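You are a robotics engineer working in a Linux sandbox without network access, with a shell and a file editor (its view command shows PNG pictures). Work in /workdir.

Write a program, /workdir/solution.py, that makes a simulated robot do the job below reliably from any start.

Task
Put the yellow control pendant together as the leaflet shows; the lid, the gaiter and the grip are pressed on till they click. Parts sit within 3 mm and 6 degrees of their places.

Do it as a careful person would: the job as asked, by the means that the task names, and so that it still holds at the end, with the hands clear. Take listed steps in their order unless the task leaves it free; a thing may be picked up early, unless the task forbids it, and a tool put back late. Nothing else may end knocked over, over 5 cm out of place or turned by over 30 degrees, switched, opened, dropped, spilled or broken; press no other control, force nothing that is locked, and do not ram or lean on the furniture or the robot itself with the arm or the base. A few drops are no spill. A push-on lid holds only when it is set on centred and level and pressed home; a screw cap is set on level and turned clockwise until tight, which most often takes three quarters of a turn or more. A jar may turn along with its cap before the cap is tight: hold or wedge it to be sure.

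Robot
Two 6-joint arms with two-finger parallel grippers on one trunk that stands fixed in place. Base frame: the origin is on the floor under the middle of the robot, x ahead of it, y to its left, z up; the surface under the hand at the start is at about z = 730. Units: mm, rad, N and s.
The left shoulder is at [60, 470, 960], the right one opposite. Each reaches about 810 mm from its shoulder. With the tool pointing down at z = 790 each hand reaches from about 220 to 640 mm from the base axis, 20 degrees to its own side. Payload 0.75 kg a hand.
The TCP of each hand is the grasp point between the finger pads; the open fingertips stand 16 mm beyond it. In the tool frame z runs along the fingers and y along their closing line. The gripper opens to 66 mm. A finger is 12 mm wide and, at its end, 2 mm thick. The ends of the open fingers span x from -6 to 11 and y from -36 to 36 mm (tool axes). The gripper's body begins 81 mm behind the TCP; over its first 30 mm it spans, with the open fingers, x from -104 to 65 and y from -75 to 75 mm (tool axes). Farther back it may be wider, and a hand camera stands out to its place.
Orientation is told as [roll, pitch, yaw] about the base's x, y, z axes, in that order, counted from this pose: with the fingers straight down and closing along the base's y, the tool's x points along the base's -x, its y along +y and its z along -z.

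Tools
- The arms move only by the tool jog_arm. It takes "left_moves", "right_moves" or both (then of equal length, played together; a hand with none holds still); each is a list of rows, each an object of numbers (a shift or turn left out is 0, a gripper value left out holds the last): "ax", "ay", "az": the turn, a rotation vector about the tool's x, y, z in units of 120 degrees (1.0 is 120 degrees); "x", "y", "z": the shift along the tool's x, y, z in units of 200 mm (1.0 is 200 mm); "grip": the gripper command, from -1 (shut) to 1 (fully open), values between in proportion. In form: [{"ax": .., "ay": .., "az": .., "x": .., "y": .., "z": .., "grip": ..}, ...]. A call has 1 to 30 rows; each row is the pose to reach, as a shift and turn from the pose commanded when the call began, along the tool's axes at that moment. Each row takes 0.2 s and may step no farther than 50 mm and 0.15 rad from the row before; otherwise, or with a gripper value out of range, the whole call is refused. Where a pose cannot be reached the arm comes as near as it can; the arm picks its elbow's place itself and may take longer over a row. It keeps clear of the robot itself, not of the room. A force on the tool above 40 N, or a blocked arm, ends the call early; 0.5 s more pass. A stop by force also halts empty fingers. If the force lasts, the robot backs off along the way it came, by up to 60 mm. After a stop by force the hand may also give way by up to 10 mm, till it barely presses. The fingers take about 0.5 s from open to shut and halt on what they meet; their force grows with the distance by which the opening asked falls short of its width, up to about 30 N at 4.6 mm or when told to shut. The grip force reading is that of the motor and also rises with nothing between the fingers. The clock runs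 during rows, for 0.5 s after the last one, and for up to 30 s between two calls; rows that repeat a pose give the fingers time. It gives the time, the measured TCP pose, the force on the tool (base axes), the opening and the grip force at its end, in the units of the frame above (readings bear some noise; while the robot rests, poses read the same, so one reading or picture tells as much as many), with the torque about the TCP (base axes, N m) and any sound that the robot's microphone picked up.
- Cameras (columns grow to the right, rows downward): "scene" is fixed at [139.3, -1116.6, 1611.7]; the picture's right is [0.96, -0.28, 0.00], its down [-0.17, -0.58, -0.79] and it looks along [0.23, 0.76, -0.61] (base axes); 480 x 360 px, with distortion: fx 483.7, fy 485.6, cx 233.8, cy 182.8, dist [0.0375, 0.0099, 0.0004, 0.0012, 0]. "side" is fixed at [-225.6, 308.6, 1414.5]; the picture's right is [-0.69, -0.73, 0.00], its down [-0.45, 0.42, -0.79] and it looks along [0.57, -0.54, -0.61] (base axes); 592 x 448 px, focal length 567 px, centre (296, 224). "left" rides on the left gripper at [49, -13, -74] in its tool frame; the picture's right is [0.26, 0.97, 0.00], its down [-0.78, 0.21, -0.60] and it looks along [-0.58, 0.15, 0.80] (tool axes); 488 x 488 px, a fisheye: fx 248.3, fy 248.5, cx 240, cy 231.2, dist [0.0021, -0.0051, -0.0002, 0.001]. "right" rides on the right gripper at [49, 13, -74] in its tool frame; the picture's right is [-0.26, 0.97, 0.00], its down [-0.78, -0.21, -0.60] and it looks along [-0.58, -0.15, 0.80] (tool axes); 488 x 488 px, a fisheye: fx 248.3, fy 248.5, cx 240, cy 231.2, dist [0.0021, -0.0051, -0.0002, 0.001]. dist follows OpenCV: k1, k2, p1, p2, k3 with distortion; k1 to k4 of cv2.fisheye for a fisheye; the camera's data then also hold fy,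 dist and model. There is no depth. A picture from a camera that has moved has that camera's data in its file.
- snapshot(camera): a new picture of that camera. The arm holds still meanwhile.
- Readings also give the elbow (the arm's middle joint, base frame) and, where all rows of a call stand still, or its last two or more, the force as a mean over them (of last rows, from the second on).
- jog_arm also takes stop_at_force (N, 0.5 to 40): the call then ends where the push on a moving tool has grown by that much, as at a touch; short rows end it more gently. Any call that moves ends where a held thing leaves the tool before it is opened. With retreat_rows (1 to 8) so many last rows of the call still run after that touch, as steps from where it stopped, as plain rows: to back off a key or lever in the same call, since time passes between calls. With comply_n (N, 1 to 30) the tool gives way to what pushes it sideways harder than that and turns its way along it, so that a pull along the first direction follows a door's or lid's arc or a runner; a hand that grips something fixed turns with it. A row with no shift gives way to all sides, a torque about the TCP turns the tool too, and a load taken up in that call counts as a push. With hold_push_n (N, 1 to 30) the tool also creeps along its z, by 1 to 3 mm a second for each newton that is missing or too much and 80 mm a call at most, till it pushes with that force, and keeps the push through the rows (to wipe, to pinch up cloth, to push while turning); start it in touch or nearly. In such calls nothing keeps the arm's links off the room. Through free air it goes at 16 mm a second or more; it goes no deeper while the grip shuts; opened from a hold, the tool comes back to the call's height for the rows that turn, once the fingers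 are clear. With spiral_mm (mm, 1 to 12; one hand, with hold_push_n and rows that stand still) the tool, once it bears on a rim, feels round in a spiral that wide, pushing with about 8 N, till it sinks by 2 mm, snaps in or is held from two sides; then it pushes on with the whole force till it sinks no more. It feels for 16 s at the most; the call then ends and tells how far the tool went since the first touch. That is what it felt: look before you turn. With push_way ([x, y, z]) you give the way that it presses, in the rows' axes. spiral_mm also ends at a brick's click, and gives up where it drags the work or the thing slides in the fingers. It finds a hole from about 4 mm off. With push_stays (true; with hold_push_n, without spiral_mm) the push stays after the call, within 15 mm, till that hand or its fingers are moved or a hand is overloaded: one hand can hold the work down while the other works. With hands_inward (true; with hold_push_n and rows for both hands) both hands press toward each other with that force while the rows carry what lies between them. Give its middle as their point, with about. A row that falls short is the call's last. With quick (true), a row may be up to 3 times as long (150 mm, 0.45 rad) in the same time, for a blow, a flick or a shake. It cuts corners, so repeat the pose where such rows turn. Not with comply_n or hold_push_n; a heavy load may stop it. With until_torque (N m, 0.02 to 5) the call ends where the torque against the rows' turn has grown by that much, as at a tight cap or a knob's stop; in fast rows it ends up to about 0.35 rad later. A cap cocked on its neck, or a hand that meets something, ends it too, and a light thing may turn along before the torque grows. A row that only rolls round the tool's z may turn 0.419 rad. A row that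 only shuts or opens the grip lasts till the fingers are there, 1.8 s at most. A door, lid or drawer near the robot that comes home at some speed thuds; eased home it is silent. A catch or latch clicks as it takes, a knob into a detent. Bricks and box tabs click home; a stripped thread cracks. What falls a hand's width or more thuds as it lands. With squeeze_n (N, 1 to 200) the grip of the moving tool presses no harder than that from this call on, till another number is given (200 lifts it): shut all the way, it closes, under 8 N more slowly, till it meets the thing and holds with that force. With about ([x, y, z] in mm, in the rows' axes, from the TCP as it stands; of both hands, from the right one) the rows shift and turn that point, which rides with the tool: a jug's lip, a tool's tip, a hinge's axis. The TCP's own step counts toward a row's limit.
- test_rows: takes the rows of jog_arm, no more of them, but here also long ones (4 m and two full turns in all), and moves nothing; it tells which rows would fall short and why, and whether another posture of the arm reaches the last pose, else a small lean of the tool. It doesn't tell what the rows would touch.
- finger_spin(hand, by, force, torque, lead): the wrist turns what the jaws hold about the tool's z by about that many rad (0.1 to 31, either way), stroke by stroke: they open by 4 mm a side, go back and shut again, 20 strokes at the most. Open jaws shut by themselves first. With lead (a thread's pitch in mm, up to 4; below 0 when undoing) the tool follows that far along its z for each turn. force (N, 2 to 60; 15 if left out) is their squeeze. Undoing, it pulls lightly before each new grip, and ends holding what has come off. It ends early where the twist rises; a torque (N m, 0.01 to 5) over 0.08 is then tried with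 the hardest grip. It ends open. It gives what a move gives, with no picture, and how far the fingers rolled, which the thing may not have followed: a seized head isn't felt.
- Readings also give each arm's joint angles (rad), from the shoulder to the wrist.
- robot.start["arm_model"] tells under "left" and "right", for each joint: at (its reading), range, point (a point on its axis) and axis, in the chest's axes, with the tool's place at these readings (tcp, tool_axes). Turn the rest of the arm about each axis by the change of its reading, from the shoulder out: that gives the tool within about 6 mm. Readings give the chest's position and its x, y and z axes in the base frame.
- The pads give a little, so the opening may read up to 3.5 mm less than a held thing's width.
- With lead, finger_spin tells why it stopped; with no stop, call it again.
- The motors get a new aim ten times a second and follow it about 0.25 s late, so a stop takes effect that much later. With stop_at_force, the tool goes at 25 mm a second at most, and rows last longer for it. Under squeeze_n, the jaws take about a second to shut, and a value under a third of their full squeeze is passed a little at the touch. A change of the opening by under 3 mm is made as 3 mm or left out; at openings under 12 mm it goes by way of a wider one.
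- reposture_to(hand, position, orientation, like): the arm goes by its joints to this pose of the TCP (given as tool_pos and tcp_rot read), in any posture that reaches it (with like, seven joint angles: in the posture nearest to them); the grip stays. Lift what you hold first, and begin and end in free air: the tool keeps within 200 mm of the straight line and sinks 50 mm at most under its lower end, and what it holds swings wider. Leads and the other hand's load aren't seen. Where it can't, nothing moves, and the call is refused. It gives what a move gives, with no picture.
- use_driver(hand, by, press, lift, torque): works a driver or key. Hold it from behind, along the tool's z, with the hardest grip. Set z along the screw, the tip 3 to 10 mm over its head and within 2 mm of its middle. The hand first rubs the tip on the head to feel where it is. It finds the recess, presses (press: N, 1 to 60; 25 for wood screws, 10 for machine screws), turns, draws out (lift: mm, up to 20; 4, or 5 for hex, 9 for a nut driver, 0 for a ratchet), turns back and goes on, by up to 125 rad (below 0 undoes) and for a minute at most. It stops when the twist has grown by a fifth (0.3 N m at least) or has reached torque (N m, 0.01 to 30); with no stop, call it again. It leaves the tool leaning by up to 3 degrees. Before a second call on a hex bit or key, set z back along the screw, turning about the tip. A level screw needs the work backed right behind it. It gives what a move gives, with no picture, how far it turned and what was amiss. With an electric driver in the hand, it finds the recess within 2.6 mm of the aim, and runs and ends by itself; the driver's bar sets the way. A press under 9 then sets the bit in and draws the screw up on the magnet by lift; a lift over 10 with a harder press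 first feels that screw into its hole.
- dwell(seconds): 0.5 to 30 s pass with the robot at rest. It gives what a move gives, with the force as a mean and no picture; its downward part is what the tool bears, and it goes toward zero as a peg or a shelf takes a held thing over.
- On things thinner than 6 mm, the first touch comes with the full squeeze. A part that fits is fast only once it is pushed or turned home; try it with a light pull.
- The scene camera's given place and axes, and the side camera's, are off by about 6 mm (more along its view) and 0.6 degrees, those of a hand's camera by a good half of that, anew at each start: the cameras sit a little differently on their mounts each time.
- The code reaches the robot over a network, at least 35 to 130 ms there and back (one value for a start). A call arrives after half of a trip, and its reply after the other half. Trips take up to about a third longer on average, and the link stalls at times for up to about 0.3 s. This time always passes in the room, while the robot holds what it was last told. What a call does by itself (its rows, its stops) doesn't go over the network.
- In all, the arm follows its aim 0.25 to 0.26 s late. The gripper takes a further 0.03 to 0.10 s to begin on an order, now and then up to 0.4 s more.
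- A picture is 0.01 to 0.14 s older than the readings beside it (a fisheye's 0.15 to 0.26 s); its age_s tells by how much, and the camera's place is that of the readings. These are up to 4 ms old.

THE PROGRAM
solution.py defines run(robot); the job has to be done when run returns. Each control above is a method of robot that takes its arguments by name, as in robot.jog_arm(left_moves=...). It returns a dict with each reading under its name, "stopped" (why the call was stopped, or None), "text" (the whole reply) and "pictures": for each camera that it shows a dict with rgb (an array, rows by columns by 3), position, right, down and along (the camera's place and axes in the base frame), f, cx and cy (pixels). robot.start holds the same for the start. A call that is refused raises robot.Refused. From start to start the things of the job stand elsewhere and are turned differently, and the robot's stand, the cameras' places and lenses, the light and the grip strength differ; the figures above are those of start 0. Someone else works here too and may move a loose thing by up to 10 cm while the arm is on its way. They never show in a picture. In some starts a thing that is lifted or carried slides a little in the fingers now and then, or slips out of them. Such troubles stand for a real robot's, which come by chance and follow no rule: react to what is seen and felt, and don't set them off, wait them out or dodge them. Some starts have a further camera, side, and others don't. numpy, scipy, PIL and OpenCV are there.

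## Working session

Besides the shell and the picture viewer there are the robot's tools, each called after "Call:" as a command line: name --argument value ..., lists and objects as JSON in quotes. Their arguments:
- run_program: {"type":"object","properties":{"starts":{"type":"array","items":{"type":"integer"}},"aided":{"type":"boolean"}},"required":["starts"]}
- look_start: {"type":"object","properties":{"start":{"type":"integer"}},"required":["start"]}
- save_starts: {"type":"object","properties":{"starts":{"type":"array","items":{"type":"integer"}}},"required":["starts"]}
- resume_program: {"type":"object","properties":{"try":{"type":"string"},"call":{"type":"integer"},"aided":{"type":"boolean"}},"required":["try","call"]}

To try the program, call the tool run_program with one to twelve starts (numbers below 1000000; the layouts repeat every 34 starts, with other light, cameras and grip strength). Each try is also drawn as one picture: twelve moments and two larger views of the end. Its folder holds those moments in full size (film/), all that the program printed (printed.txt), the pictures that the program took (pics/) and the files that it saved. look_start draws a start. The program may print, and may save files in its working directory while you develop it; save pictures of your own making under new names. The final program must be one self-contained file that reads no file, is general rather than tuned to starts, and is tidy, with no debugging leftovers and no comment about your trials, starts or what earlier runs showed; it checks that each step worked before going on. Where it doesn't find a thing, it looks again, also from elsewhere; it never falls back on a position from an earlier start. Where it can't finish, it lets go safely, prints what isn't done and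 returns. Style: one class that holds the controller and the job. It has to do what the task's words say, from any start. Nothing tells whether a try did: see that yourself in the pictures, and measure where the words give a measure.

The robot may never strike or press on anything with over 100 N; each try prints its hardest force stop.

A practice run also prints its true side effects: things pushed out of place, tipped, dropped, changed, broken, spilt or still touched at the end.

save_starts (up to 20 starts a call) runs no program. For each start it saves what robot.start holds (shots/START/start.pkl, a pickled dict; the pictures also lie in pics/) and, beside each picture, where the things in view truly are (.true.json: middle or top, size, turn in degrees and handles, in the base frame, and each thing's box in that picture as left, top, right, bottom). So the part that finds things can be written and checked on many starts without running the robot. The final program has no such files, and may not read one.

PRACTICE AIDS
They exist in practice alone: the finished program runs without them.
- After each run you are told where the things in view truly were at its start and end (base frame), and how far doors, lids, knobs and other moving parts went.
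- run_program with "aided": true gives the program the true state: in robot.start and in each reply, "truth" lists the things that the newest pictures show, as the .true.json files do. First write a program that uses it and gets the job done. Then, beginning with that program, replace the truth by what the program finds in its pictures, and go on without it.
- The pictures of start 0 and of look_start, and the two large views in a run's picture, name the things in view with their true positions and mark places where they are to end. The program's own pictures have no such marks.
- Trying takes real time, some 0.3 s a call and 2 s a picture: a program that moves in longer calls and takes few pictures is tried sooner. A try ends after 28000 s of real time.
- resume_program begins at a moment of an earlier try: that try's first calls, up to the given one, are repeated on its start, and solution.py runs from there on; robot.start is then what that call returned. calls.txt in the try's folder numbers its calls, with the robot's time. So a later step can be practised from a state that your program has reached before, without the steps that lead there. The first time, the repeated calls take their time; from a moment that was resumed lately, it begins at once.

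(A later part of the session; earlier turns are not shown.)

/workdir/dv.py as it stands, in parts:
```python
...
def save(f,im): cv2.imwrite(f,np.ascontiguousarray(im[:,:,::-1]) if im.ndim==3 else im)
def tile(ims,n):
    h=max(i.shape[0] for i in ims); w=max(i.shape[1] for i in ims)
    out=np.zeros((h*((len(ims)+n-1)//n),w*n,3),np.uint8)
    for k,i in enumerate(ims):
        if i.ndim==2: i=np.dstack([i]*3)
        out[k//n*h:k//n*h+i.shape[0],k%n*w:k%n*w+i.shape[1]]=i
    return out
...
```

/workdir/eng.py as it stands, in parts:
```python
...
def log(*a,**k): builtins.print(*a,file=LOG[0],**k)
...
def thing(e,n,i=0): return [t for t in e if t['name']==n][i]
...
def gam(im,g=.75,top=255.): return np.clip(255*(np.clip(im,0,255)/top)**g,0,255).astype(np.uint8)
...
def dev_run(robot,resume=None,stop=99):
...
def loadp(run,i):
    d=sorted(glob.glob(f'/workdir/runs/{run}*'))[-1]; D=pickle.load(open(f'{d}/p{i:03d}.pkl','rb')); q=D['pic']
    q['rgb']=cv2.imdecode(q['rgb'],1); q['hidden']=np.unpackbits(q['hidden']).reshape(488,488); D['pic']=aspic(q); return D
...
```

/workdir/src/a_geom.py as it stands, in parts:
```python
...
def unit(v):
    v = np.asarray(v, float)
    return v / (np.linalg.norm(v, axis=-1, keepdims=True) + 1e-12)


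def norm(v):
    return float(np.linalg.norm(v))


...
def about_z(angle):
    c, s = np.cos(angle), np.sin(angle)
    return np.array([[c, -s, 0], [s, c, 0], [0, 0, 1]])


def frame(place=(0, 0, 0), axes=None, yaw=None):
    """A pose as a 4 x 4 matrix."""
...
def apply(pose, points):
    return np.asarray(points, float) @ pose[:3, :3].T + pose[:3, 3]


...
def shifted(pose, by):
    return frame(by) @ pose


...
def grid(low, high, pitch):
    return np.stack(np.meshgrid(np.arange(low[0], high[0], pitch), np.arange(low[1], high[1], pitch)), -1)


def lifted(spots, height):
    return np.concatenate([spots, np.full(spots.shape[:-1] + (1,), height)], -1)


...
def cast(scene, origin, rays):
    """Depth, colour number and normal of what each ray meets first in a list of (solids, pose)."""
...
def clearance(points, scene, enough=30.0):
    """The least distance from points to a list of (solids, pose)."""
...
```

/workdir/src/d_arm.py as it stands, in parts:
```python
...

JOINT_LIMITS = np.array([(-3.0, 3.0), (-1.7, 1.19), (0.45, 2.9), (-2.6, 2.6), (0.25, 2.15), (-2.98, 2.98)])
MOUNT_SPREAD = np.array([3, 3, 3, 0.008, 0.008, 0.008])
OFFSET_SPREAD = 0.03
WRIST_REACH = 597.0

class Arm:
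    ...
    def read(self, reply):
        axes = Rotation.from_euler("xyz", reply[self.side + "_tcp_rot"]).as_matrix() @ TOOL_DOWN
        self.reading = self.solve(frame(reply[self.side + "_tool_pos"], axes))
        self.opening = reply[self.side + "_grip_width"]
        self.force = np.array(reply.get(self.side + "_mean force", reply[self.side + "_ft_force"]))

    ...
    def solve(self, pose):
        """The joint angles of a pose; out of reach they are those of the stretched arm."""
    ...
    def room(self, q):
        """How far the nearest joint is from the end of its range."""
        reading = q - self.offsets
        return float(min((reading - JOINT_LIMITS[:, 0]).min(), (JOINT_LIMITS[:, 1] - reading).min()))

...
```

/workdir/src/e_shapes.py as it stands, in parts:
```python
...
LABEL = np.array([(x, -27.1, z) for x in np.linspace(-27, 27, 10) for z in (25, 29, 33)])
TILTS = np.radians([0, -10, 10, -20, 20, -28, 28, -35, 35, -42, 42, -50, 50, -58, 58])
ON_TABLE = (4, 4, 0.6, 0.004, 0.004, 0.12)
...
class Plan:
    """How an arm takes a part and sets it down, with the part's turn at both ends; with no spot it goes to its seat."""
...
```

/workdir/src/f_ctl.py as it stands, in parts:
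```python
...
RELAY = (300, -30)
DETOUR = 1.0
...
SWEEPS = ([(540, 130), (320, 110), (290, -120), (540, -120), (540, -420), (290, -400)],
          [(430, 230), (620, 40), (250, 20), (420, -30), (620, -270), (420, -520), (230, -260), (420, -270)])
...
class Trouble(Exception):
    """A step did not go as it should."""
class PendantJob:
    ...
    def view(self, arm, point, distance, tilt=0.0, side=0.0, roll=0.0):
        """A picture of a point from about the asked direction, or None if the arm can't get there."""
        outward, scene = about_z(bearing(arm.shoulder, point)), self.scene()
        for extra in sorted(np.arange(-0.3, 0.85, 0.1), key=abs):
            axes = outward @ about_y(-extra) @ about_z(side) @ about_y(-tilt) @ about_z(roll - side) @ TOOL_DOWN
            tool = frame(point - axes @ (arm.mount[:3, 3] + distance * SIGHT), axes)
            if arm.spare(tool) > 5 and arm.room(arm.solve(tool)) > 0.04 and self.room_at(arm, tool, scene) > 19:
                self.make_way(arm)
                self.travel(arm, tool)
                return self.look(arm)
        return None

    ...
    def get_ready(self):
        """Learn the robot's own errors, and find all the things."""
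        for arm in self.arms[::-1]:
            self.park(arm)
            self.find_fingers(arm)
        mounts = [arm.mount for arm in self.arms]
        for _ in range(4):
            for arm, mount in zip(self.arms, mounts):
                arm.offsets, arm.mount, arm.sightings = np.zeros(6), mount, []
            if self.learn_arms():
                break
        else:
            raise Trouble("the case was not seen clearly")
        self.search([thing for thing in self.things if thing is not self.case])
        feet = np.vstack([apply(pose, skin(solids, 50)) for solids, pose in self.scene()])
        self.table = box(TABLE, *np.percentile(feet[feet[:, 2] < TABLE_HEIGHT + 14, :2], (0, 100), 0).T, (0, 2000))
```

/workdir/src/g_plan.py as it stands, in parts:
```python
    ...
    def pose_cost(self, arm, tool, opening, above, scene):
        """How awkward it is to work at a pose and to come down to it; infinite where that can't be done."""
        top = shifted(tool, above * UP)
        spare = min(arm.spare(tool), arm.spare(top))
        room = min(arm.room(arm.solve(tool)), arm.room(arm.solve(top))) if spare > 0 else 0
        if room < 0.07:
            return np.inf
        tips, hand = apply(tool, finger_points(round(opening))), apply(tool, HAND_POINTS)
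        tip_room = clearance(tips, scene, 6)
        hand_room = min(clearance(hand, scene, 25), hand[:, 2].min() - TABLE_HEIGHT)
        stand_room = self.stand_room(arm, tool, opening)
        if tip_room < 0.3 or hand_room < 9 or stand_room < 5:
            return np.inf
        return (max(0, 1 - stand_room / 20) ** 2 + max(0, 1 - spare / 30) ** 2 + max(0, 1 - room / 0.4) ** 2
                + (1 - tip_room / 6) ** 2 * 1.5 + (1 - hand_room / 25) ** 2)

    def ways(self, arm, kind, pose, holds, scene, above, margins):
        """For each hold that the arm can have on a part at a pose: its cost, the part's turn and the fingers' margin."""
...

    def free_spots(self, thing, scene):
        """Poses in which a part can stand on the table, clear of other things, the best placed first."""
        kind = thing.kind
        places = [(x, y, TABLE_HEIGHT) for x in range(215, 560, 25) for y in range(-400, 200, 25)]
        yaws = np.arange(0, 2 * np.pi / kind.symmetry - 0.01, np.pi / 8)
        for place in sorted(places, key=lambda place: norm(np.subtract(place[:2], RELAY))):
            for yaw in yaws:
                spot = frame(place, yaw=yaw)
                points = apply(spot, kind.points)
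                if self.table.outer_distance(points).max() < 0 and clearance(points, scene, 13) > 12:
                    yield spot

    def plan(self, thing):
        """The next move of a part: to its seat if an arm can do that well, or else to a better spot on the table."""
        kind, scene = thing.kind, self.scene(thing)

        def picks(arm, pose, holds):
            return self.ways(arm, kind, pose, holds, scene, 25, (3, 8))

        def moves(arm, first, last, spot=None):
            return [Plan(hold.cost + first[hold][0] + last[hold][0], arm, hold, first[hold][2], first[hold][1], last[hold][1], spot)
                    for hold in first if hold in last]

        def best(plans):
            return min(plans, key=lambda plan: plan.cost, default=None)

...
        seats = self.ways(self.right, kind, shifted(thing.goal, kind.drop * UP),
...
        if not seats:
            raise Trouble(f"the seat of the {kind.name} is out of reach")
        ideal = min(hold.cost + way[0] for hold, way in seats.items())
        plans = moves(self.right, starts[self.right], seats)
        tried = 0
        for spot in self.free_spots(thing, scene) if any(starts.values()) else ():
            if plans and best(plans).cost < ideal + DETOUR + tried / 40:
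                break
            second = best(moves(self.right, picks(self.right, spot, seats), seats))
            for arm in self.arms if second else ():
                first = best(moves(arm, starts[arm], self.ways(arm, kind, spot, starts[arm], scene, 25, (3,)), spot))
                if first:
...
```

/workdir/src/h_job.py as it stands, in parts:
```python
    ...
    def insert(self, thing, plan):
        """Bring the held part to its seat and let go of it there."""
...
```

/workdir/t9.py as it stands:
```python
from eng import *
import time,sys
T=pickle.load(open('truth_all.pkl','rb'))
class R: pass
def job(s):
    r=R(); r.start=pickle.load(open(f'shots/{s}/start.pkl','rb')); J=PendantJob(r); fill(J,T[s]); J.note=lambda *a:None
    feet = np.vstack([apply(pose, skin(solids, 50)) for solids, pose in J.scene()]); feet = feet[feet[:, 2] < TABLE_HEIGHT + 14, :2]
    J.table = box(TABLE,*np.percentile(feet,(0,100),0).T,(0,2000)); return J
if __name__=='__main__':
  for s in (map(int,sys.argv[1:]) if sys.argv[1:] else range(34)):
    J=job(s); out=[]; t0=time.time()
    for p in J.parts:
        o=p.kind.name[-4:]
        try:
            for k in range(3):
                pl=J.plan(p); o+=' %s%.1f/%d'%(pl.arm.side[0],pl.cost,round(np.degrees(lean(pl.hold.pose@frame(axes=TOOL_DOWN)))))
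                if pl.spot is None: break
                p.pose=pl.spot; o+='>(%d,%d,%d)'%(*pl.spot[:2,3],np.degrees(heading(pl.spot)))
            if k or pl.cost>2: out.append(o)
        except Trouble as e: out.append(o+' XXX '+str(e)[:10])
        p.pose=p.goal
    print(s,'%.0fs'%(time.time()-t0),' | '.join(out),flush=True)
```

```bash
cd /workdir; cat > ed.py <<'EOF'
def sub(f,a,b,n=1):
    f='/workdir/src/'+f if '/' not in f and f[1]=='_' else f
    s=open(f).read(); assert a in s,(f,a); open(f,'w').write(s.replace(a,b) if n==0 else s.replace(a,b,n))
def between(f,a,b,new):
    f='/workdir/src/'+f; s=open(f).read(); i=s.index(a); j=s.index(b,i) if b else len(s); open(f,'w').write(s[:i]+new+s[j:])
EOF
python - <<'EOF'
from ed import *
sub('d_arm.py','[(-3.0, 3.0), (-1.7, 1.19), (0.45, 2.9), (-2.6, 2.6), (0.25, 2.15), (-2.98, 2.98)]','[(-2.9, 2.9), (-1.7, 1.208), (0.48, 2.85), (-2.55, 2.55), (0.25, 2.13), (-2.92, 2.92)]')
sub('d_arm.py','WRIST_REACH = 597.0','WRIST_REACH = 599.0')
sub('g_plan.py','if spare > 0 else 0\n        if room < 0.07:','if spare > 0 else -1\n        if room < 0:')
sub('g_plan.py','1 - room / 0.4','1 - room / 0.3')
sub('f_ctl.py','arm.room(arm.solve(tool)) > 0.04','arm.room(arm.solve(tool)) > 0.01')
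sub('e_shapes.py','np.radians([0, -10, 10, -20, 20, -28, 28, -35, 35, -42, 42, -50, 50, -58, 58])','np.radians([sign * angle for angle in (0, 10, 19, 26, 31, 36, 41, 47) for sign in (1, -1)][1:])')
sub('t19.py','<.07','<0')
EOF
(python t9.py $(seq 0 2 33) > o0.txt 2>&1 &) ; python t9.py $(seq 1 2 33) > o1.txt 2>&1; sleep 30; cat o0.txt o1.txt | sort -n | cut -c1-330
```

```text
0 24s oard l2.1/36>(415,-50,180) r-0.3/0 | sket r3.4/36
1 16s oard l0.3/0>(315,-25,45) r-0.3/0 | sket l1.4/10>(315,50,90) r0.7/10 | lid r2.1/0>(290,-25,45) r0.5/0
2 43s mmet r2.9/26 | oard l1.0/26>(415,-25,-67) r-0.3/10 | sket l4.5/26>(365,-200,112) r0.7/10
3 10s oard l0.2/0>(290,-25,45) r-0.3/0 | sket l1.5/10>(290,-75,67) r0.6/0
4 12s oard l1.2/0>(340,25,-112) r-0.3/0 | sket l1.6/0>(340,75,90) r1.0/19
5 12s oard l1.3/0>(290,-50,67) r-0.3/0 | sket l1.5/10>(290,-75,67) r0.6/0
6 10s mmet r0.9/10>(290,-25,0) r-0.4/0
7 40s oard r1.4/31>(365,-175,157) r-0.3/0 | sket l4.2/31>(365,-175,0) r0.6/0 | lid l1.4/0>(365,25,0) r0.8/10
8 27s oard l1.9/10>(415,-25,-157) r-0.3/0 | sket l2.7/19>(390,-125,90) r0.6/0
9 17s oard l0.3/0>(315,-25,67) r-0.3/0 | sket l4.1/19>(515,-25,90) r1.7/19
10 15s oard l0.6/10>(365,-25,67) r-0.0/10 | sket l3.2/19>(390,0,67) r0.7/10 | lid l1.2/0>(340,0,90) r0.6/0
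11 20s oard l0.9/19>(365,-25,0) r-0.3/10 | sket r3.2/36
12 44s oard l0.4/10>(340,-25,22) r-0.3/10 | sket l3.9/36>(290,-250,90) r0.6/0
13 35s ring XXX the damper | oard l0.7/10>(415,50,-67) r0.0/19 | sket l3.6/19>(465,50,0) r2.5/26
14 45s oard r2.3/41>(340,-175,-90) r-0.3/0 | sket l3.5/31>(340,-200,90) r0.6/0
15 16s oard l0.3/10>(290,-75,67) r-0.3/0 | lid l2.3/10>(265,25,-67) r0.6/10
16 10s oard l0.2/0>(290,-25,112) r-0.3/0 | sket l1.3/10>(290,-50,90) r0.6/0
17 15s oard l0.9/19>(365,-100,45) r-0.3/10 | sket l3.4/19>(390,-75,0) r1.0/19
18 22s oard l1.4/31>(365,-75,-90) r-0.3/0 | sket l5.3/26>(515,50,0) r3.5/26>(440,-300,22) r0.6/0
19 16s mmet r0.9/10>(290,-25,0) r-0.4/0 | oard l0.2/0>(290,-50,112) r-0.3/0 | sket l1.5/0>(265,-25,90) r0.7/0 | lid l2.2/10>(315,25,-157) r0.6/0
20 32s ring r2.0/36 | oard l0.2/0>(290,-25,90) r-0.3/0 | sket l1.3/10>(290,0,90) r0.6/0 | lid l1.2/0>(290,-25,90) r0.5/0
21 11s oard l0.8/0>(365,-50,90) r-0.3/0 | ypad r1.2/19>(365,-25,0) r-0.2/10 | sket XXX the gasket
22 12s sket l1.2/0>(290,-25,45) r0.6/0 | lid l2.1/0>(290,-25,67) r0.5/0
23 18s oard l1.0/0>(340,100,-90) r0.4/19 | sket l2.3/0>(340,125,90) r1.7/19
24 32s oard l4.8/47>(340,-125,-90) r-0.3/0 | sket XXX the gasket
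25 15s sket l2.7/10>(315,-150,90) r0.6/0
27 24s oard l0.6/19>(365,-75,67) r-0.3/0 | sket XXX the gasket
29 13s oard l0.7/0>(340,100,-67) r0.1/19 | sket l2.4/0>(415,100,45) r1.7/26
31 11s oard l0.7/10>(290,-50,90) r-0.3/0 | sket l1.4/10>(290,-75,90) r0.6/0 | lid l1.2/0>(290,-25,90) r0.5/0
33 10s oard l0.3/0>(315,-25,67) r-0.3/0 | sket l1.5/10>(290,-75,67) r0.6/0
```

```bash
cd /workdir; python - <<'EOF'
from ed import *
between('g_plan.py','    def free_spots(',None,'''    def free_spots(self, thing, scene):
        """Poses in which a part can stand on the table, each with a cost for being cramped or out of the way, best first."""
        kind, (low, high) = thing.kind, self.table
        cells, eye = grid(low - 4, high + 4, 2), UP * 1e4
        depth = cast(scene, eye, unit(lifted(cells, TABLE_HEIGHT) - eye).reshape(-1, 3))[0].reshape(cells.shape[:2])
        room = 2 * ndimage.distance_transform_edt(np.isinf(depth)) * np.all((cells >= low) & (cells <= high), -1)
        places, found = grid(low, high, 12).reshape(-1, 2), []
        for yaw in np.arange(0, 2 * np.pi / kind.symmetry - 0.01, np.pi / 12):
            index = ((places[:, None] + (kind.points @ about_z(yaw).T)[:, :2] - cells[0, 0]) / 2).round()
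            least = ndimage.map_coordinates(room.T, np.moveaxis(index, -1, 0), order=0).min(1)
            costs = np.linalg.norm(places - RELAY, axis=1) / 400 + (1 - least / 25).clip(0) ** 2
            found += [(cost, frame([*place, TABLE_HEIGHT], yaw=yaw)) for cost, place in zip(costs[least > 7], places[least > 7])]
        given = []
        for cost, spot in sorted(found, key=lambda pair: pair[0]):
            mark = np.r_[spot[:2, 3], 70 * spot[:2, 0]]
            if not given or np.linalg.norm(given - mark, axis=1).min() > 26:
                given.append(mark)
                yield cost, spot

    def plan(self, thing):
        """The next move of a part: to its seat if an arm can do that well, or else to a better spot on the table."""
        kind, scene = thing.kind, self.scene(thing)

        def picks(arm, pose, holds):
            return self.ways(arm, kind, pose, holds, scene, 25, (3, 8))

        def moves(arm, first, last, spot=None):
            return [Plan(hold.cost + first[hold][0] + last[hold][0], arm, hold, first[hold][2], first[hold][1], last[hold][1], spot)
                    for hold in first if hold in last]

        def best(plans):
            return min(plans, key=lambda plan: plan.cost, default=None)

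        starts = {arm: picks(arm, thing.pose, thing.holds) for arm in self.arms}
        seats = self.ways(self.right, kind, shifted(thing.goal, kind.drop * UP),
                          [hold for hold in thing.holds if hold.grasp.seats], scene, kind.hover + 8, (1.5,))
        if not seats:
            raise Trouble(f"the seat of the {kind.name} is out of reach")
        ideal = min(hold.cost + way[0] for hold, way in seats.items())
        plans = moves(self.right, starts[self.right], seats)
        for tried, (_, spot) in enumerate(self.free_spots(thing, scene) if any(starts.values()) else ()):
            if plans and best(plans).cost < ideal + DETOUR + tried / 40:
                break
            firsts = [plan for arm in self.arms
                      for plan in moves(arm, starts[arm], self.ways(arm, kind, spot, starts[arm], scene, 25, (3,)), spot)]
            if firsts:
                first, onward = best(firsts), [plan.cost for plan in moves(self.right, picks(self.right, spot, seats), seats)]
                if first.arm is self.left and min(onward, default=9) > ideal + 2:
                    onward += [ideal + DETOUR + 1 + hold.cost + way[0] for hold, way in picks(self.right, spot, thing.holds).items()]
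                if onward:
                    cramped = max(0, 1 - clearance(apply(spot, kind.points), scene) / 16) ** 2
                    first.cost += min(onward) + DETOUR + 2 * cramped
                    plans.append(first)
        if not plans:
            raise Trouble(f"the {kind.name} is out of reach")
        return best(plans)
''')
sub('g_plan.py','''each with a cost for being cramped or out of the way, best first."""''','''clear of other things; the handiest come first."""''')
sub('g_plan.py','''        for cost, spot in sorted(found''','''        for _, spot in sorted(found''')
sub('g_plan.py','yield cost, spot','yield spot')
sub('g_plan.py','for tried, (_, spot) in','for tried, spot in')
sub('f_ctl.py','''self.table = box(TABLE, *np.percentile(feet[feet[:, 2] < TABLE_HEIGHT + 14, :2], (0, 100), 0).T, (0, 2000))''','''self.table = np.percentile(feet[feet[:, 2] < TABLE_HEIGHT + 14, :2], (0, 100), 0)''')
sub('/workdir/t9.py','box(TABLE,*np.percentile(feet,(0,100),0).T,(0,2000))','np.percentile(feet,(0,100),0)')
sub('/workdir/t9.py',"o+=' %s%.1f/%d'%(pl.arm.side[0],","o+=' %s%s%.1f/%d'%(pl.arm.side[0],'w%d,%d:'%(pl.hold.grasp.width,pl.hold.grasp.point[0]) if p.kind is GASKET or not pl.hold.grasp.seats else '',")
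sub('/workdir/t9.py',"if k or pl.cost>1.5: out.append(o)".replace('1.5','2'),"if k>1 or pl.cost>1.5 or k and c0>2.5: out.append(o)")
sub('/workdir/t9.py',"                if pl.spot is None: break","                if not k: c0=pl.cost\n                if pl.spot is None: break")
EOF
(python t9.py $(seq 0 2 33) > o0.txt 2>&1 &) ; timeout 560 python t9.py $(seq 1 2 33) > o1.txt 2>&1; sleep 10; cat o0.txt o1.txt | sort -n | cut -c1-330
```

```text

0 39s sket rw54,70:3.4/36
1 29s 
2 17s mmet r2.9/26 | sket lw3,91:3.4/10>(431,-27,90) rw54,0:1.1/10
3 16s 
4 17s 
5 16s 
6 13s sket rw54,0:1.5/26
7 16s sket lw54,0:3.1/19>(450,15,0) rw54,35:1.7/19
8 18s sket lw54,70:2.5/19>(383,-112,90) rw54,0:0.6/0
9 14s 
10 16s sket lw3,91:3.2/19>(398,-8,74) rw54,0:0.7/10
11 26s sket rw54,70:3.2/36
12 17s 
13 13s ring XXX the damper | sket lw54,0:3.0/19>(404,107,90) rw54,70:1.9/19
14 45s sket lw54,70:3.5/31>(334,-201,90) rw54,0:0.6/0
15 18s 
16 15s lid r1.6/26
17 11s mmet r2.0/31
18 18s sket lw54,0:3.9/19>(437,110,90) rw54,70:2.5/19 | lid r1.6/26
19 21s 
20 35s ring r2.0/36
21 12s sket lw3,91:3.2/10>(421,-32,74) rw54,0:0.7/10 | lid r1.7/26
22 15s 
23 22s sket lw54,0:2.6/0>(340,140,90) rw54,70:1.9/19
24 11s oard lw8,36:4.7/47>(364,-45,-75) r-0.3/0 | sket lw54,70:2.8/19>(388,-21,59) rw54,0:0.7/10 | lid r1.7/26
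25 21s 
26 20s sket lw54,70:2.6/19>(353,-133,90) rw54,0:0.7/10
27 10s 
29 17s sket lw54,0:2.5/0>(408,112,74) rw54,70:1.8/19
31 16s 
32 15s sket l1.7/19>(390,-50,112) r0.6/0
33 14s 
```

```bash
cd /workdir; cat > solution.py <<'EOF'
import sys; sys.path.insert(0,'/workdir')
from eng import *
def run(robot): dev_run(robot)
EOF
```

```text
(no output)
```

Call:
run_program --starts '[3,22]' --aided true

```text
start 3: the program ran to its end; ended at 60 s after 32 calls; force stops 0; side effects: none; picture: runs/022_start3/film.png
truly, at the start (base frame, mm): pendant case middle [397.0, -133.0, 754.0], turned 79.0 degrees; slot grommet middle [232.0, -75.0, 739.0], turned 63.0 degrees; damper ring middle [543.0, -108.0, 736.0], turned -109.0 degrees; slot grommet middle [370.0, -303.0, 739.0], turned 173.0 degrees; damper ring middle [249.0, -380.0, 736.0], turned -106.0 degrees; joystick board middle [408.0, 211.0, 780.0], turned 90.0 degrees; rubber keypad middle [499.0, -441.0, 744.0], turned 5.0 degrees; lid gasket middle [477.0, 165.0, 744.0], turned -88.0 degrees; clamp collar middle [273.0, -214.0, 734.0], turned -78.0 degrees; pendant lid middle [263.0, 131.0, 738.0], turned -69.0 degrees; stick gaiter middle [507.0, -233.0, 747.0], turned 98.0 degrees; stick grip middle [456.0, -361.0, 743.0], turned 155.0 degrees; wooden board rest middle [439.0, 163.0, 736.0], turned -88.0 degrees; pendant leaflet middle [708.0, -39.0, 863.0], turned -103.0 degrees
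truly, at the end (base frame, mm): pendant case middle [397.0, -133.0, 754.0], turned 79.0 degrees; slot grommet middle [232.0, -75.0, 739.0], turned 63.0 degrees; damper ring middle [543.0, -108.0, 736.0], turned -109.0 degrees; slot grommet middle [370.0, -303.0, 739.0], turned 173.0 degrees; damper ring middle [249.0, -380.0, 736.0], turned -106.0 degrees; joystick board middle [408.0, 211.0, 780.0], turned 90.0 degrees; rubber keypad middle [499.0, -441.0, 744.0], turned 5.0 degrees; lid gasket middle [477.0, 165.0, 744.0], turned -88.0 degrees; clamp collar middle [273.0, -214.0, 734.0], turned -78.0 degrees; pendant lid middle [263.0, 131.0, 738.0], turned -69.0 degrees; stick gaiter middle [507.0, -233.0, 747.0], turned 98.0 degrees; stick grip middle [456.0, -361.0, 743.0], turned 155.0 degrees; wooden board rest middle [439.0, 163.0, 736.0], turned -88.0 degrees; pendant leaflet middle [708.0, -39.0, 863.0], turned -103.0 degrees
CRASH   ~~~~~~~~~~~^^^^^^^^^^^^^^^^^^^^^^^^^^^^^^^^^^^^^^^^^^^^^^^^^^^^^^^^^^^^
  File "/workdir/_all.py", line 1209, in search
    for spots, roll in [([near[:2]], 0)] * (near is not None) + list(zip(SWEEPS, (0, 0.9))):
                          ~~~~^^^^
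TypeError: 'NoneType' object is not subscriptable

 cpu 5

start 22: the program ran to its end; ended at 59 s after 32 calls; force stops 0; side effects: none; picture: runs/022_start22/film.png
truly, at the start (base frame, mm): pendant case middle [417.0, -125.0, 754.0], turned 89.0 degrees; slot grommet middle [463.0, -297.0, 739.0], turned 90.0 degrees; damper ring middle [512.0, -53.0, 736.0], turned 57.0 degrees; slot grommet middle [535.0, -239.0, 739.0], turned -163.0 degrees; damper ring middle [320.0, -414.0, 736.0], turned 44.0 degrees; joystick board middle [368.0, 46.0, 767.0], turned 174.0 degrees; rubber keypad middle [308.0, -47.0, 744.0], turned 48.0 degrees; lid gasket middle [478.0, 125.0, 744.0], turned -90.0 degrees; clamp collar middle [338.0, -349.0, 734.0], turned 45.0 degrees; pendant lid middle [239.0, 111.0, 738.0], turned -99.0 degrees; stick gaiter middle [449.0, -371.0, 747.0], turned 21.0 degrees; stick grip middle [302.0, -245.0, 743.0], turned -92.0 degrees; wooden board rest middle [440.0, 125.0, 736.0], turned -90.0 degrees; pendant leaflet middle [704.0, -120.0, 863.0], turned -104.0 degrees
truly, at the end (base frame, mm): pendant case middle [417.0, -125.0, 754.0], turned 89.0 degrees; slot grommet middle [463.0, -297.0, 739.0], turned 90.0 degrees; damper ring middle [512.0, -53.0, 736.0], turned 57.0 degrees; slot grommet middle [535.0, -239.0, 739.0], turned -163.0 degrees; damper ring middle [320.0, -414.0, 736.0], turned 44.0 degrees; joystick board middle [368.0, 46.0, 767.0], turned 174.0 degrees; rubber keypad middle [308.0, -47.0, 744.0], turned 48.0 degrees; lid gasket middle [478.0, 125.0, 744.0], turned -90.0 degrees; clamp collar middle [338.0, -349.0, 734.0], turned 45.0 degrees; pendant lid middle [239.0, 111.0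, 738.0], turned -99.0 degrees; stick gaiter middle [449.0, -371.0, 747.0], turned 21.0 degrees; stick grip middle [302.0, -245.0, 743.0], turned -92.0 degrees; wooden board rest middle [440.0, 125.0, 736.0], turned -90.0 degrees; pendant leaflet middle [704.0, -120.0, 863.0], turned -104.0 degrees
CRASH   ~~~~~~~~~~~^^^^^^^^^^^^^^^^^^^^^^^^^^^^^^^^^^^^^^^^^^^^^^^^^^^^^^^^^^^^
  File "/workdir/_all.py", line 1209, in search
    for spots, roll in [([near[:2]], 0)] * (near is not None) + list(zip(SWEEPS, (0, 0.9))):
                          ~~~~^^^^
TypeError: 'NoneType' object is not subscriptable

 cpu 4
```

```bash
cd /workdir; python - <<'EOF'
from ed import *
sub('f_ctl.py','''        for spots, roll in [([near[:2]], 0)] * (near is not None) + list(zip(SWEEPS, (0, 0.9))):
            if things:''','''        for spots, roll in zip(([] if near is None else [near[:2]], *SWEEPS), (0, 0, 0.9)):
            if things and spots:''')
EOF
python -m pyflakes --version; python -m pylint --version 2>&1 | head -1; cat runs/022_start3/log.txt | cut -c1-170 | head -60
```

```text
python3.13: No module named pylint
[0.0] travel left [330. 300. 950.] 1 30.0
   pic 1 call 3
[4.2] fingers left 0.718 [ 48.71  -9.12 -72.52]
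   pic 2 call 5
[5.7] fingers left 0.701 [ 48.79  -9.1  -72.6 ]
[5.7] travel right [ 330. -330.  950.] 1 30.0
   pic 3 call 8
[9.0] fingers right 0.738 [ 47.52  12.79 -72.91]
   pic 4 call 10
[10.6] fingers right 0.672 [ 47.64  12.65 -73.03]
[10.6] travel right [ 410.91 -190.19  937.79] 1 30.0
   pic 5 call 12
[12.9] find leaflet 0.602 err [17. 49. -0.] yaw 6 tilt 0/0
[12.9] find case 0.535 err [  8. -13.  -5.] yaw 6 tilt 5/0
[12.9] travel right [ 387.93 -159.57  934.35] 1 30.0
   pic 6 call 14
[15.4] locate case 0.802 0.802 [  3.93  -4.07   2.63  -5.3  -12.85  -0.29]
[15.4] calib [ 0.   -0.12  0.03  4.75  0.4   0.01] [0. 0. 0. 0. 0. 0.] [ 386.69 -122.65  730.  ] 83.3 0.488
[15.4] travel right [ 399.54 -129.46  899.9 ] 1 30.0
   pic 7 call 16
[19.7] locate case 0.714 0.714 [-1.61 -0.49 -0.09 -2.91 13.92 -0.86]
[19.7] calib [ 0.   -0.41  0.52  5.26  0.09  0.5 ] [0. 0. 0. 0. 0. 0.] [ 384.96 -121.75  730.  ] 82.6 0.514
[19.7] travel right [ 353.57 -174.16  865.03] 1 30.0
   pic 8 call 18
[23.6] locate case 0.805 0.805 [ -1.1   -1.86   0.27 -20.52   5.76  -6.05]
[23.6] calib [-0.   -0.6   0.79  5.    0.06  2.61] [0. 0. 0. 0. 0. 0.] [ 384.94 -123.98  730.07] 80.5 0.658
[23.6] travel right [ 410.98 -171.02  868.82] 1 30.0
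   pic 9 call 20
[28.1] locate case 0.754 0.754 [ 1.11  0.47  0.05 -0.18  1.63 -3.84]
[28.1] calib [ 0.   -0.33  0.39  5.02  0.14  2.66] [0. 0. 0. 0. 0. 0.] [ 386.22 -122.5   730.23] 80.4 0.799
[28.1] travel right [356.08 -82.18 870.28] 1 30.0
   pic 10 call 22
[34.5] locate case 0.793 0.793 [ 0.12  0.52 -0.93  1.91  4.1   2.52]
[34.5] calib [-0.   -0.44  0.47  4.95  0.21  2.76] [0. 0. 0. 0. 0. 0.] [ 385.86 -123.07  730.41] 80.4 0.86
[34.5] travel right [398.72 -96.84 877.91] 1 30.0
   pic 11 call 25
[43.0] locate case 0.733 0.733 [ 0.14 -0.89 -0.58 -4.6  10.34 -0.21]
[43.0] calib [-0.   -0.43  0.38  4.98  0.25  2.56] [0. 0. 0. 0. 0. 0.] [ 386.23 -122.7   730.59] 80.6 0.974
[43.0] travel right [ 330. -330.  950.] 1 30.0
[47.4] travel left [322.91  11.27 961.22] 1 30.0
   pic 12 call 28
[50.6] locate case 0.715 0.715 [-16.96 -15.46   1.42 -29.9   31.05 -53.94]
[50.6] calib [-1.33 -0.42  0.37  4.98  0.25  2.63] [-0.24 -0.14 -1.04  0.56  2.93 -2.01] [ 394.18 -130.31  730.54] 79.2 0.996
[50.6] travel left [293.42  -7.07 952.44] 1 30.0
   pic 13 call 30
[54.6] locate case 0.79 0.79 [  0.38  -2.12  -1.28  -5.77  20.72 -11.18]
[54.6] calib [-1.34 -0.42  0.37  4.98  0.25  2.64] [-0.68  0.15 -1.97  1.22  3.92 -2.9 ] [ 394.26 -130.37  730.52] 79.1 1.02
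[54.6] travel left [355.64  10.84 962.35] 1 30.0
   pic 14 call 32
[60.1] locate case 0.739 0.739 [ -2.91   3.07   3.45  12.53 -10.66   3.21]
[60.1] calib [-1.71 -0.41  0.38  4.97  0.24  2.57] [-0.2   0.05 -0.58  0.75  1.69 -1.59] [ 396.47 -132.6   730.41] 78.9 1.14
[60.1] label 0.213
Traceback (most recent call last):
  File "/workdir/eng.py", line 214, in dev_run
    try: J.run()
         ~~~~~^^
  File "/workdir/_all.py", line 1600, in run
    self.get_ready()
    ~~~~~~~~~~~~~~^^
  File "/workdir/_all.py", line 1306, in get_ready
python3.13: No module named pyflakes
```

Call:
run_program --starts '[22]' --aided true

```text
start 22: the program ran to its end; ended at 818 s after 458 calls; force stops 0; side effects: none; picture: runs/023_start22/film.png
truly, at the start (base frame, mm): pendant case middle [417.0, -125.0, 754.0], turned 89.0 degrees; slot grommet middle [463.0, -297.0, 739.0], turned 90.0 degrees; damper ring middle [512.0, -53.0, 736.0], turned 57.0 degrees; slot grommet middle [535.0, -239.0, 739.0], turned -163.0 degrees; damper ring middle [320.0, -414.0, 736.0], turned 44.0 degrees; joystick board middle [368.0, 46.0, 767.0], turned 174.0 degrees; rubber keypad middle [308.0, -47.0, 744.0], turned 48.0 degrees; lid gasket middle [478.0, 125.0, 744.0], turned -90.0 degrees; clamp collar middle [338.0, -349.0, 734.0], turned 45.0 degrees; pendant lid middle [239.0, 111.0, 738.0], turned -99.0 degrees; stick gaiter middle [449.0, -371.0, 747.0], turned 21.0 degrees; stick grip middle [302.0, -245.0, 743.0], turned -92.0 degrees; wooden board rest middle [440.0, 125.0, 736.0], turned -90.0 degrees; pendant leaflet middle [704.0, -120.0, 863.0], turned -104.0 degrees
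truly, at the end (base frame, mm): pendant case middle [417.0, -125.0, 754.0], turned 89.0 degrees; slot grommet middle [415.0, -215.0, 765.0], turned 89.0 degrees; damper ring middle [416.0, -187.0, 752.0], turned -170.0 degrees; slot grommet middle [419.0, -35.0, 765.0], turned -90.0 degrees; damper ring middle [418.0, -63.0, 752.0], turned 150.0 degrees; joystick board middle [417.0, -125.0, 795.0], turned 89.0 degrees; rubber keypad middle [417.0, -150.0, 774.0], turned 89.0 degrees; lid gasket middle [388.0, -166.0, 773.0], turned 77.0 degrees; clamp collar middle [338.0, -349.0, 734.0], turned 45.0 degrees; pendant lid middle [239.0, 111.0, 738.0], turned -99.0 degrees; stick gaiter middle [449.0, -371.0, 747.0], turned 21.0 degrees; stick grip middle [302.0, -245.0, 743.0], turned -92.0 degrees; wooden board rest middle [440.0, 125.0, 736.0], turned -90.0 degrees
E the right arm fell short TRUE [ 92.8 125.6 -16.6] yaw -29 tilt 0 at [293.0, -30.0, 759.0]
[536.7] TROUBLE the right arm fell short TRUE [ 20.  115.4 -11.6] yaw -14 tilt 1 at [302.0, -103.0, 764.0]
[591.0] TROUBLE the gasket slipped out of the fingers TRUE [ 59.2 103.  -12.6] yaw 17 tilt 180 at [315.0, -64.0, 763.0]
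[645.3] TROUBLE the gasket was not found TRUE [-41.5  28.3  -2.6] yaw -12 tilt 137 at [388.0, -166.0, 773.0]
[701.4] TROUBLE the gasket was not found TRUE [-41.5  28.3  -2.6] yaw -12 tilt 137 at [388.0, -166.0, 773.0]
[756.1] TROUBLE the gasket was not found TRUE [-41.5  28.3  -2.6] yaw -12 tilt 137 at [388.0, -166.0, 773.0]
[811.3] TROUBLE the gasket was not found TRUE [-41.5  28.3  -2.6] yaw -12 tilt 137 at [388.0, -166.0, 773.0]
Stopped: the right arm fell short, the gasket slipped out of the fingers, the gasket was not found. Not fitted: gasket, lid, gaiter, collar, grip cpu 73
```

```bash
cd /workdir; cat > lg.sh <<'EOF'
#!/bin/bash
# lg.sh RUNGLOB FROM TO : log of parts FROM..TO
f=$(ls -d runs/$1* | tail -1)/log.txt
awk -v a=$2 -v b=${3:-$2} '/^=====/{k=$2} k!="" && k>=a && k<=b' $f | grep -v -E "^   pic|CHECKPOINT" | sed -E 's/ +/ /g; s/\[ /[/g; s/Grasp\(point=//; s/heading=//; s/, cost.*seats=[A-Za-z]*\)//; s/([0-9]\.[0-9])[0-9]+/\1/g' | cut -c1-150
EOF
chmod +x lg.sh; grep -E "find|label" runs/023_start22/log.txt | head -20 | cut -c1-100; ./lg.sh 023 0 0;  ./lg.sh 023 6 6 | head -70; grep -E "SEAT|=====" runs/023_start22/log.txt
```

```text
[13.5] find leaflet 0.61 err [ 6. 20. -0.] yaw 5 tilt 0/0
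[13.5] find case 0.671 err [ -1. -15.  -2.] yaw 2 tilt 3/0
[59.0] label 0.225
[78.7] find leaflet 0.542 err [16. 15. -0.] yaw -6 tilt 0/0
[78.7] find lid 0.93 err [6. 0. 0.] yaw 0 tilt 0/0
[78.7] find board rest 0.849 err [7. 1. 0.] yaw 0 tilt 0/0
[78.7] find joystick board 0.647 err [6. 1. 4.] yaw -0 tilt 0/0
[78.7] find gasket 0.876 err [ 6.  1. -1.] yaw 0 tilt 0/0
[78.7] find gaiter 0.888 err [ 9.  2. -0.] yaw -1 tilt 0/0
[78.7] find grip 0.891 err [10.  3.  0.] yaw 2 tilt 0/0
[78.7] find collar 0.707 err [11.  2.  1.] yaw 7 tilt 0/0
[78.7] find keypad 0.569 err [ 8.  1. -0.] yaw 0 tilt 0/0
[78.7] find slot grommet 0.895 err [ 8.  1. -0.] yaw 1 tilt 0/0
[78.7] find slot grommet 0.87 err [ 8.  2. -0.] yaw -2 tilt 0/0
[78.7] find damper ring 0.854 err [ 7.  1. -0.] yaw 3 tilt 0/0
[78.7] find damper ring 0.801 err [12.  1. -0.] yaw 1 tilt 0/0
[595.1] find gasket 0.0865 err [-109.  -32.  -41.] yaw 88 tilt 0/137
[615.5] find gasket 0.257 err [-86. -67. -42.] yaw -87 tilt 0/137
[645.3] find gasket 0.36 err [-114.   78.  -40.] yaw -81 tilt 0/137
[652.0] find gasket 0.395 err [ 15.   5. -30.] yaw 2 tilt 0/137
===== 0 slot grommet cpu 18
[78.7] PLAN slot grommet right -0.3 (0, 0, 4.5), 0, width=15 0 None
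[78.7] travel right [473.4 -295.9 788.1 ] 1 30.0
[96.9] locate slot grommet 0.7 0.7 [0.8 -0.1 0.3 -0. -0.0 -11.2]
[109.9] at grasp [0.8 0.1 -0.7] [-1.3 -1.9 0.9]
[111.6] closed 13.4 19.4 [1.7 1.1 -1.2 ] [-1.4 -0.9 0.7]
[113.0] load 0.9 0.8 [-0.1 -0.9 0.5 6.9 -0.1 2.1] 13.4
[113.0] travel right [426.1 -213.9 810.0] 2 30.0
[115.3] load 0.8 0.7 [-0.0 -0.1 -0.0 -4.7 -1.0 2.8 ] 13.4
[115.3] locate case 0.9 0.9 [0.3 0.5 0.9 1.2 2.8 -0.1]
[122.3] load 0.6 0.6 [0.0 0. 0.0 3.5 -0.5 -0.6] 13.4
[122.3] locate case 0.9 0.9 [-0.2 -0.2 0.2 -2.5 1.2 -0.7]
[131.9] lined up [0.3 -0.2 24.9] [3.3 -5.6 2.1 ]
[132.9] down 19 [-0.1 -0.2 19.1] [-0.6 1.6 0.3] 13.4
[133.8] down 13.0 [0.4 -0.2 12.5] [0.8 -0.5 2.1] 13.4
[134.8] down 8.5 [0.3 -0.5 9.3] [1. -1. 2.1] 13.4
[135.9] down -1.5 [0.6 0.1 -0.9] [0.3 -1.8 6.3] 13.4
[135.9] load 0.7 0.6 [0.0 0.0 0.0 -10.9 0.0 2.6] 13.4
[135.9] end [0.6 0.1 -0.9 ]
[140.5] locate case 0.9 0.9 [0.3 0.2 0.3 1.9 -1.0 1.3 ]
[140.5] SEAT slot grommet 0.6 [0.0 0.2 0.1 -2.9 5.4 -2.8] TRUE [-0. 0.4 0.2] yaw 0 tilt 0 at [415.0, -215.0, 765.0]
===== 6 gasket cpu 32
[403.7] PLAN gasket left 1.2 (0, 0, 0.5), 1.5, width=54 0 [300.3 -25.0]
[403.7] travel right [330. -330. 950.] 1 30.0
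[409.4] travel left [484.1 127.9 784.7] 1 30.0
[414.5] locate gasket 0.9 0.9 [2.4 1.3 -0.4 2.0 -4.8 -0.6]
[429.5] at grasp [0.0 0.3 -1.1] [-3.1 2.4 0.7]
[433.4] closed 25.4 8.2 [1.0 -0.0 -0.7] [-2.4 1.7 1.1]
[434.8] load 0.0 -0.0 [-0.2 -0. -0.0 -0. 0.8 0.2] 25.2
[434.8] travel left [301.3 -23.3 770.2] 3 30.0
[437.9] load 0.0 0.2 [-14.5 -0.5 -37.9 -8.5 -876.4 -270.3] 25.2
[447.2] aside [-0.1 0.9 -0.7] [-2. 2.3 0.9]
[450.0] PLAN gasket right 0.5 (0, 0, 0.5), 1.5, width=54 0 None
[450.0] travel left [330. 300. 950.] 1 30.0
[455.6] travel right [301.1 -22.3 773.7 ] 1 30.0
 MOVED lid gasket [293.0, -26.0, 756.0] -120.0 1 -> [295.0, -26.0, 732.0] -120.0 0
[459.9] locate gasket 0.9 0.9 [-0.5 -3.0 -1.0 -5.4 3.0 -0.1]
[468.0] at grasp [0.2 1.0 0.2] [-1. -2.8 1.5]
[472.0] closed 25.2 7.6 [-0.0 3.2 -0.3] [-0.4 -1.5 1.0]
[473.4] load 0.0 0.3 [4.0 1.0 -50.5 -8.2 -859.8 188.1] 25.2
[473.4] travel right [431.9 -72.9 886.6] 2 22.0
[477.2] SHORT [-4.8 -4.9 17.3 -0.0 0.1 -0.0] time: 477.2
left_tool_pos: [323.7, 299.7, 949.1]
left_tcp_rot: [-0.0, 0.0, -0.1]
left_ft_force: [1.1, -1.0, 0.3]
left_moment: [0.0, 0.0, -0.0]
left_grip_width: 66.0
left_grasp_force: 0.1
left_joint angles: [0.5, -0.0, 0.0, 2.0, 0.0, 1.1, 0.4]
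left_elbow: [94.0, 449.1, 1263.0]
rig
[478.0] TROUBLE the right arm fell short TRUE [92.8 125.6 -16.6] yaw -29 tilt 0 at [293.0, -30.0, 759.0]
[478.0] travel right [293.7 -171.2 797.6] 2 30.0
[480.1] SHORT [-24.0 89.1 108.6 -2.2 0.2 2.1] time: 480.1
left_tool_pos: [323.6, 299.8, 949.1]
left_tcp_rot: [-0.0, 0.0, -0.1]
left_ft_force: [1.1, -0.9, -1.0]
left_moment: [0.0, -0.0, 0.0]
left_grip_width: 66.0
left_grasp_force: 0.0
left_joint angles: [0.5, -0.0, 0.0, 2.0, 0.0, 1.1, 0.4]
left_elbow: [92.8, 449.1, 1263.1]
ri
[488.5] load 0.3 0.2 [-5.2 -0.2 5.8 44.7 133.3 48.8] 25.2
[495.8] aside [-1.2 -4.4 -6.8] [-1.1 1.8 4.1]
[498.5] PLAN gasket right 0.5 (0, 0, 0.5), 1.5, width=54 0 None
[498.5] travel right [298.8 -128.3 773.7 ] 1 30.0
 MOVED lid gasket [293.0, -146.0, 815.0] 76.0 65 -> [300.0, -105.0, 732.0] 75.0 0
[504.3] locate gasket 0.7 0.7 [0. 3.4 0.8 -17.3 -3.2 -257.9]
[504.3] PLAN gasket right 0.5 (0, 0, 0.5), 1.5, width=54 0 None
[504.3] travel right [303.0 -124.3 774.5] 1 30.0
[514.0] locate gasket 0.7 0.7 [-3.7 0.1 0.5 -13.8 4.0 1.3]
[526.7] at grasp [0.4 -0.3 -0.1] [-1.1 -1.7 1.2]
[530.7] closed 25.2 8.3 [-0.2 0.8 -0.6] [-0.7 -1.3 1.0]
[532.0] load 0.0 0.3 [12.3 1.3 -48.3 -5.9 -951.6 207.8] 25.2
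[532.0] travel right [431. -77.3 888.8] 3 29.5
[536.0] SHORT [-30.6 0.8 28.9 -0.0 0.1 0.0] time: 536.0
left_tool_pos: [323.1, 300.4, 950.2]
left_tcp_rot: [-0.0, 0.0, -0.1]
left_ft_force: [0.8, -0.4, 0.6]
left_moment: [0.0, 0.0, -0.0]
left_grip_width: 66.0
left_grasp_force: 0.1
left_joint angles: [0.5, -0.0, 0.0, 2.0, 0.0, 1.1, 0.4]
left_elbow: [91.9, 450.1, 1264.0]
righ
[536.7] TROUBLE the right arm fell short TRUE [20. 115.4 -11.6] yaw -14 tilt 1 at [302.0, -103.0, 764.0]
[536.7] travel right [306.6 -142.7 799.8] 1 27.9
[546.4] load 0.4 0.6 [2.4 -18.2 -76.1 -236.9 606.0 -130.6 ] 25.2
[555.0] aside [-0.3 0.8 -0.4] [0.2 0.2 0.8]
 SOUND 303 heard: thud
===== 0 slot grommet cpu 18
[140.5] SEAT slot grommet 0.664 [ 0.06  0.22  0.12 -2.98  5.45 -2.81] TRUE [-0.   0.4  0.2] yaw 0 tilt 0 at [415.0, -215.0, 765.0]
===== 1 slot grommet cpu 20
[202.2] SEAT slot grommet 0.46 [-0.26  0.2   0.13  0.58 -0.61 -1.22] TRUE [ 0.  -0.4  0.2] yaw 0 tilt 0 at [419.0, -35.0, 765.0]
===== 2 damper ring cpu 22
[255.5] SEAT damper ring 0.706 [-0.29  0.13 -0.09 -5.29  0.44  0.  ] TRUE [-0.  -0.1  0.1] yaw -4 tilt 0 at [416.0, -187.0, 752.0]
===== 3 damper ring cpu 24
[306.2] SEAT damper ring 0.535 [ 0.1   0.48 -0.33 -3.31  2.32  0.  ] TRUE [0.  0.1 0.1] yaw 0 tilt 0 at [418.0, -63.0, 752.0]
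===== 4 joystick board cpu 26
[357.2] SEAT joystick board 0.666 [-1.05  0.66  0.18 -3.53 -8.48  6.85] TRUE [-1.  -0.  -0.5] yaw 0 tilt 0 at [417.0, -126.0, 795.0]
===== 5 keypad cpu 29
[403.7] SEAT keypad 0.425 [ 0.03 -1.05  0.2   1.1  -1.04 -7.79] TRUE [ 1.  -0.9  0.3] yaw 0 tilt 0 at [417.0, -150.0, 774.0]
===== 6 gasket cpu 32
```

```bash
cd /workdir; grep -n -B1 -E "^\[(434.8|437.9|473.4)\] load" runs/023_start22/log.txt | grep pic; cat > pv.py <<'EOF'
# pv.py RUN size ids... : raw pictures (turned upright)
from eng import *
import sys
size=int(sys.argv[2]); ims=[]
for a in sys.argv[3:]:
    run,i=a.split(':') if ':' in a else (sys.argv[1],a)
    D=loadp(run,int(i)); im=cv2.resize(gam(D['pic'].rgb)[::-1,::-1][50:,25:463],(size,size),interpolation=cv2.INTER_AREA); cv2.putText(im,a,(4,16),0,.5,(255,255,0),1); ims.append(im)
dv.save('v/a.png',dv.tile(ims,min(len(ims),max(1,1400//size))))
EOF
python pv.py 023 440 $(grep -B1 -E "^\[(434.8|473.4)\] load" runs/023_start22/log.txt | grep pic | awk '{print $2}')
```

```text
265-   pic 58 call 245
268-   pic 59 call 247
279-   pic 61 call 265
```

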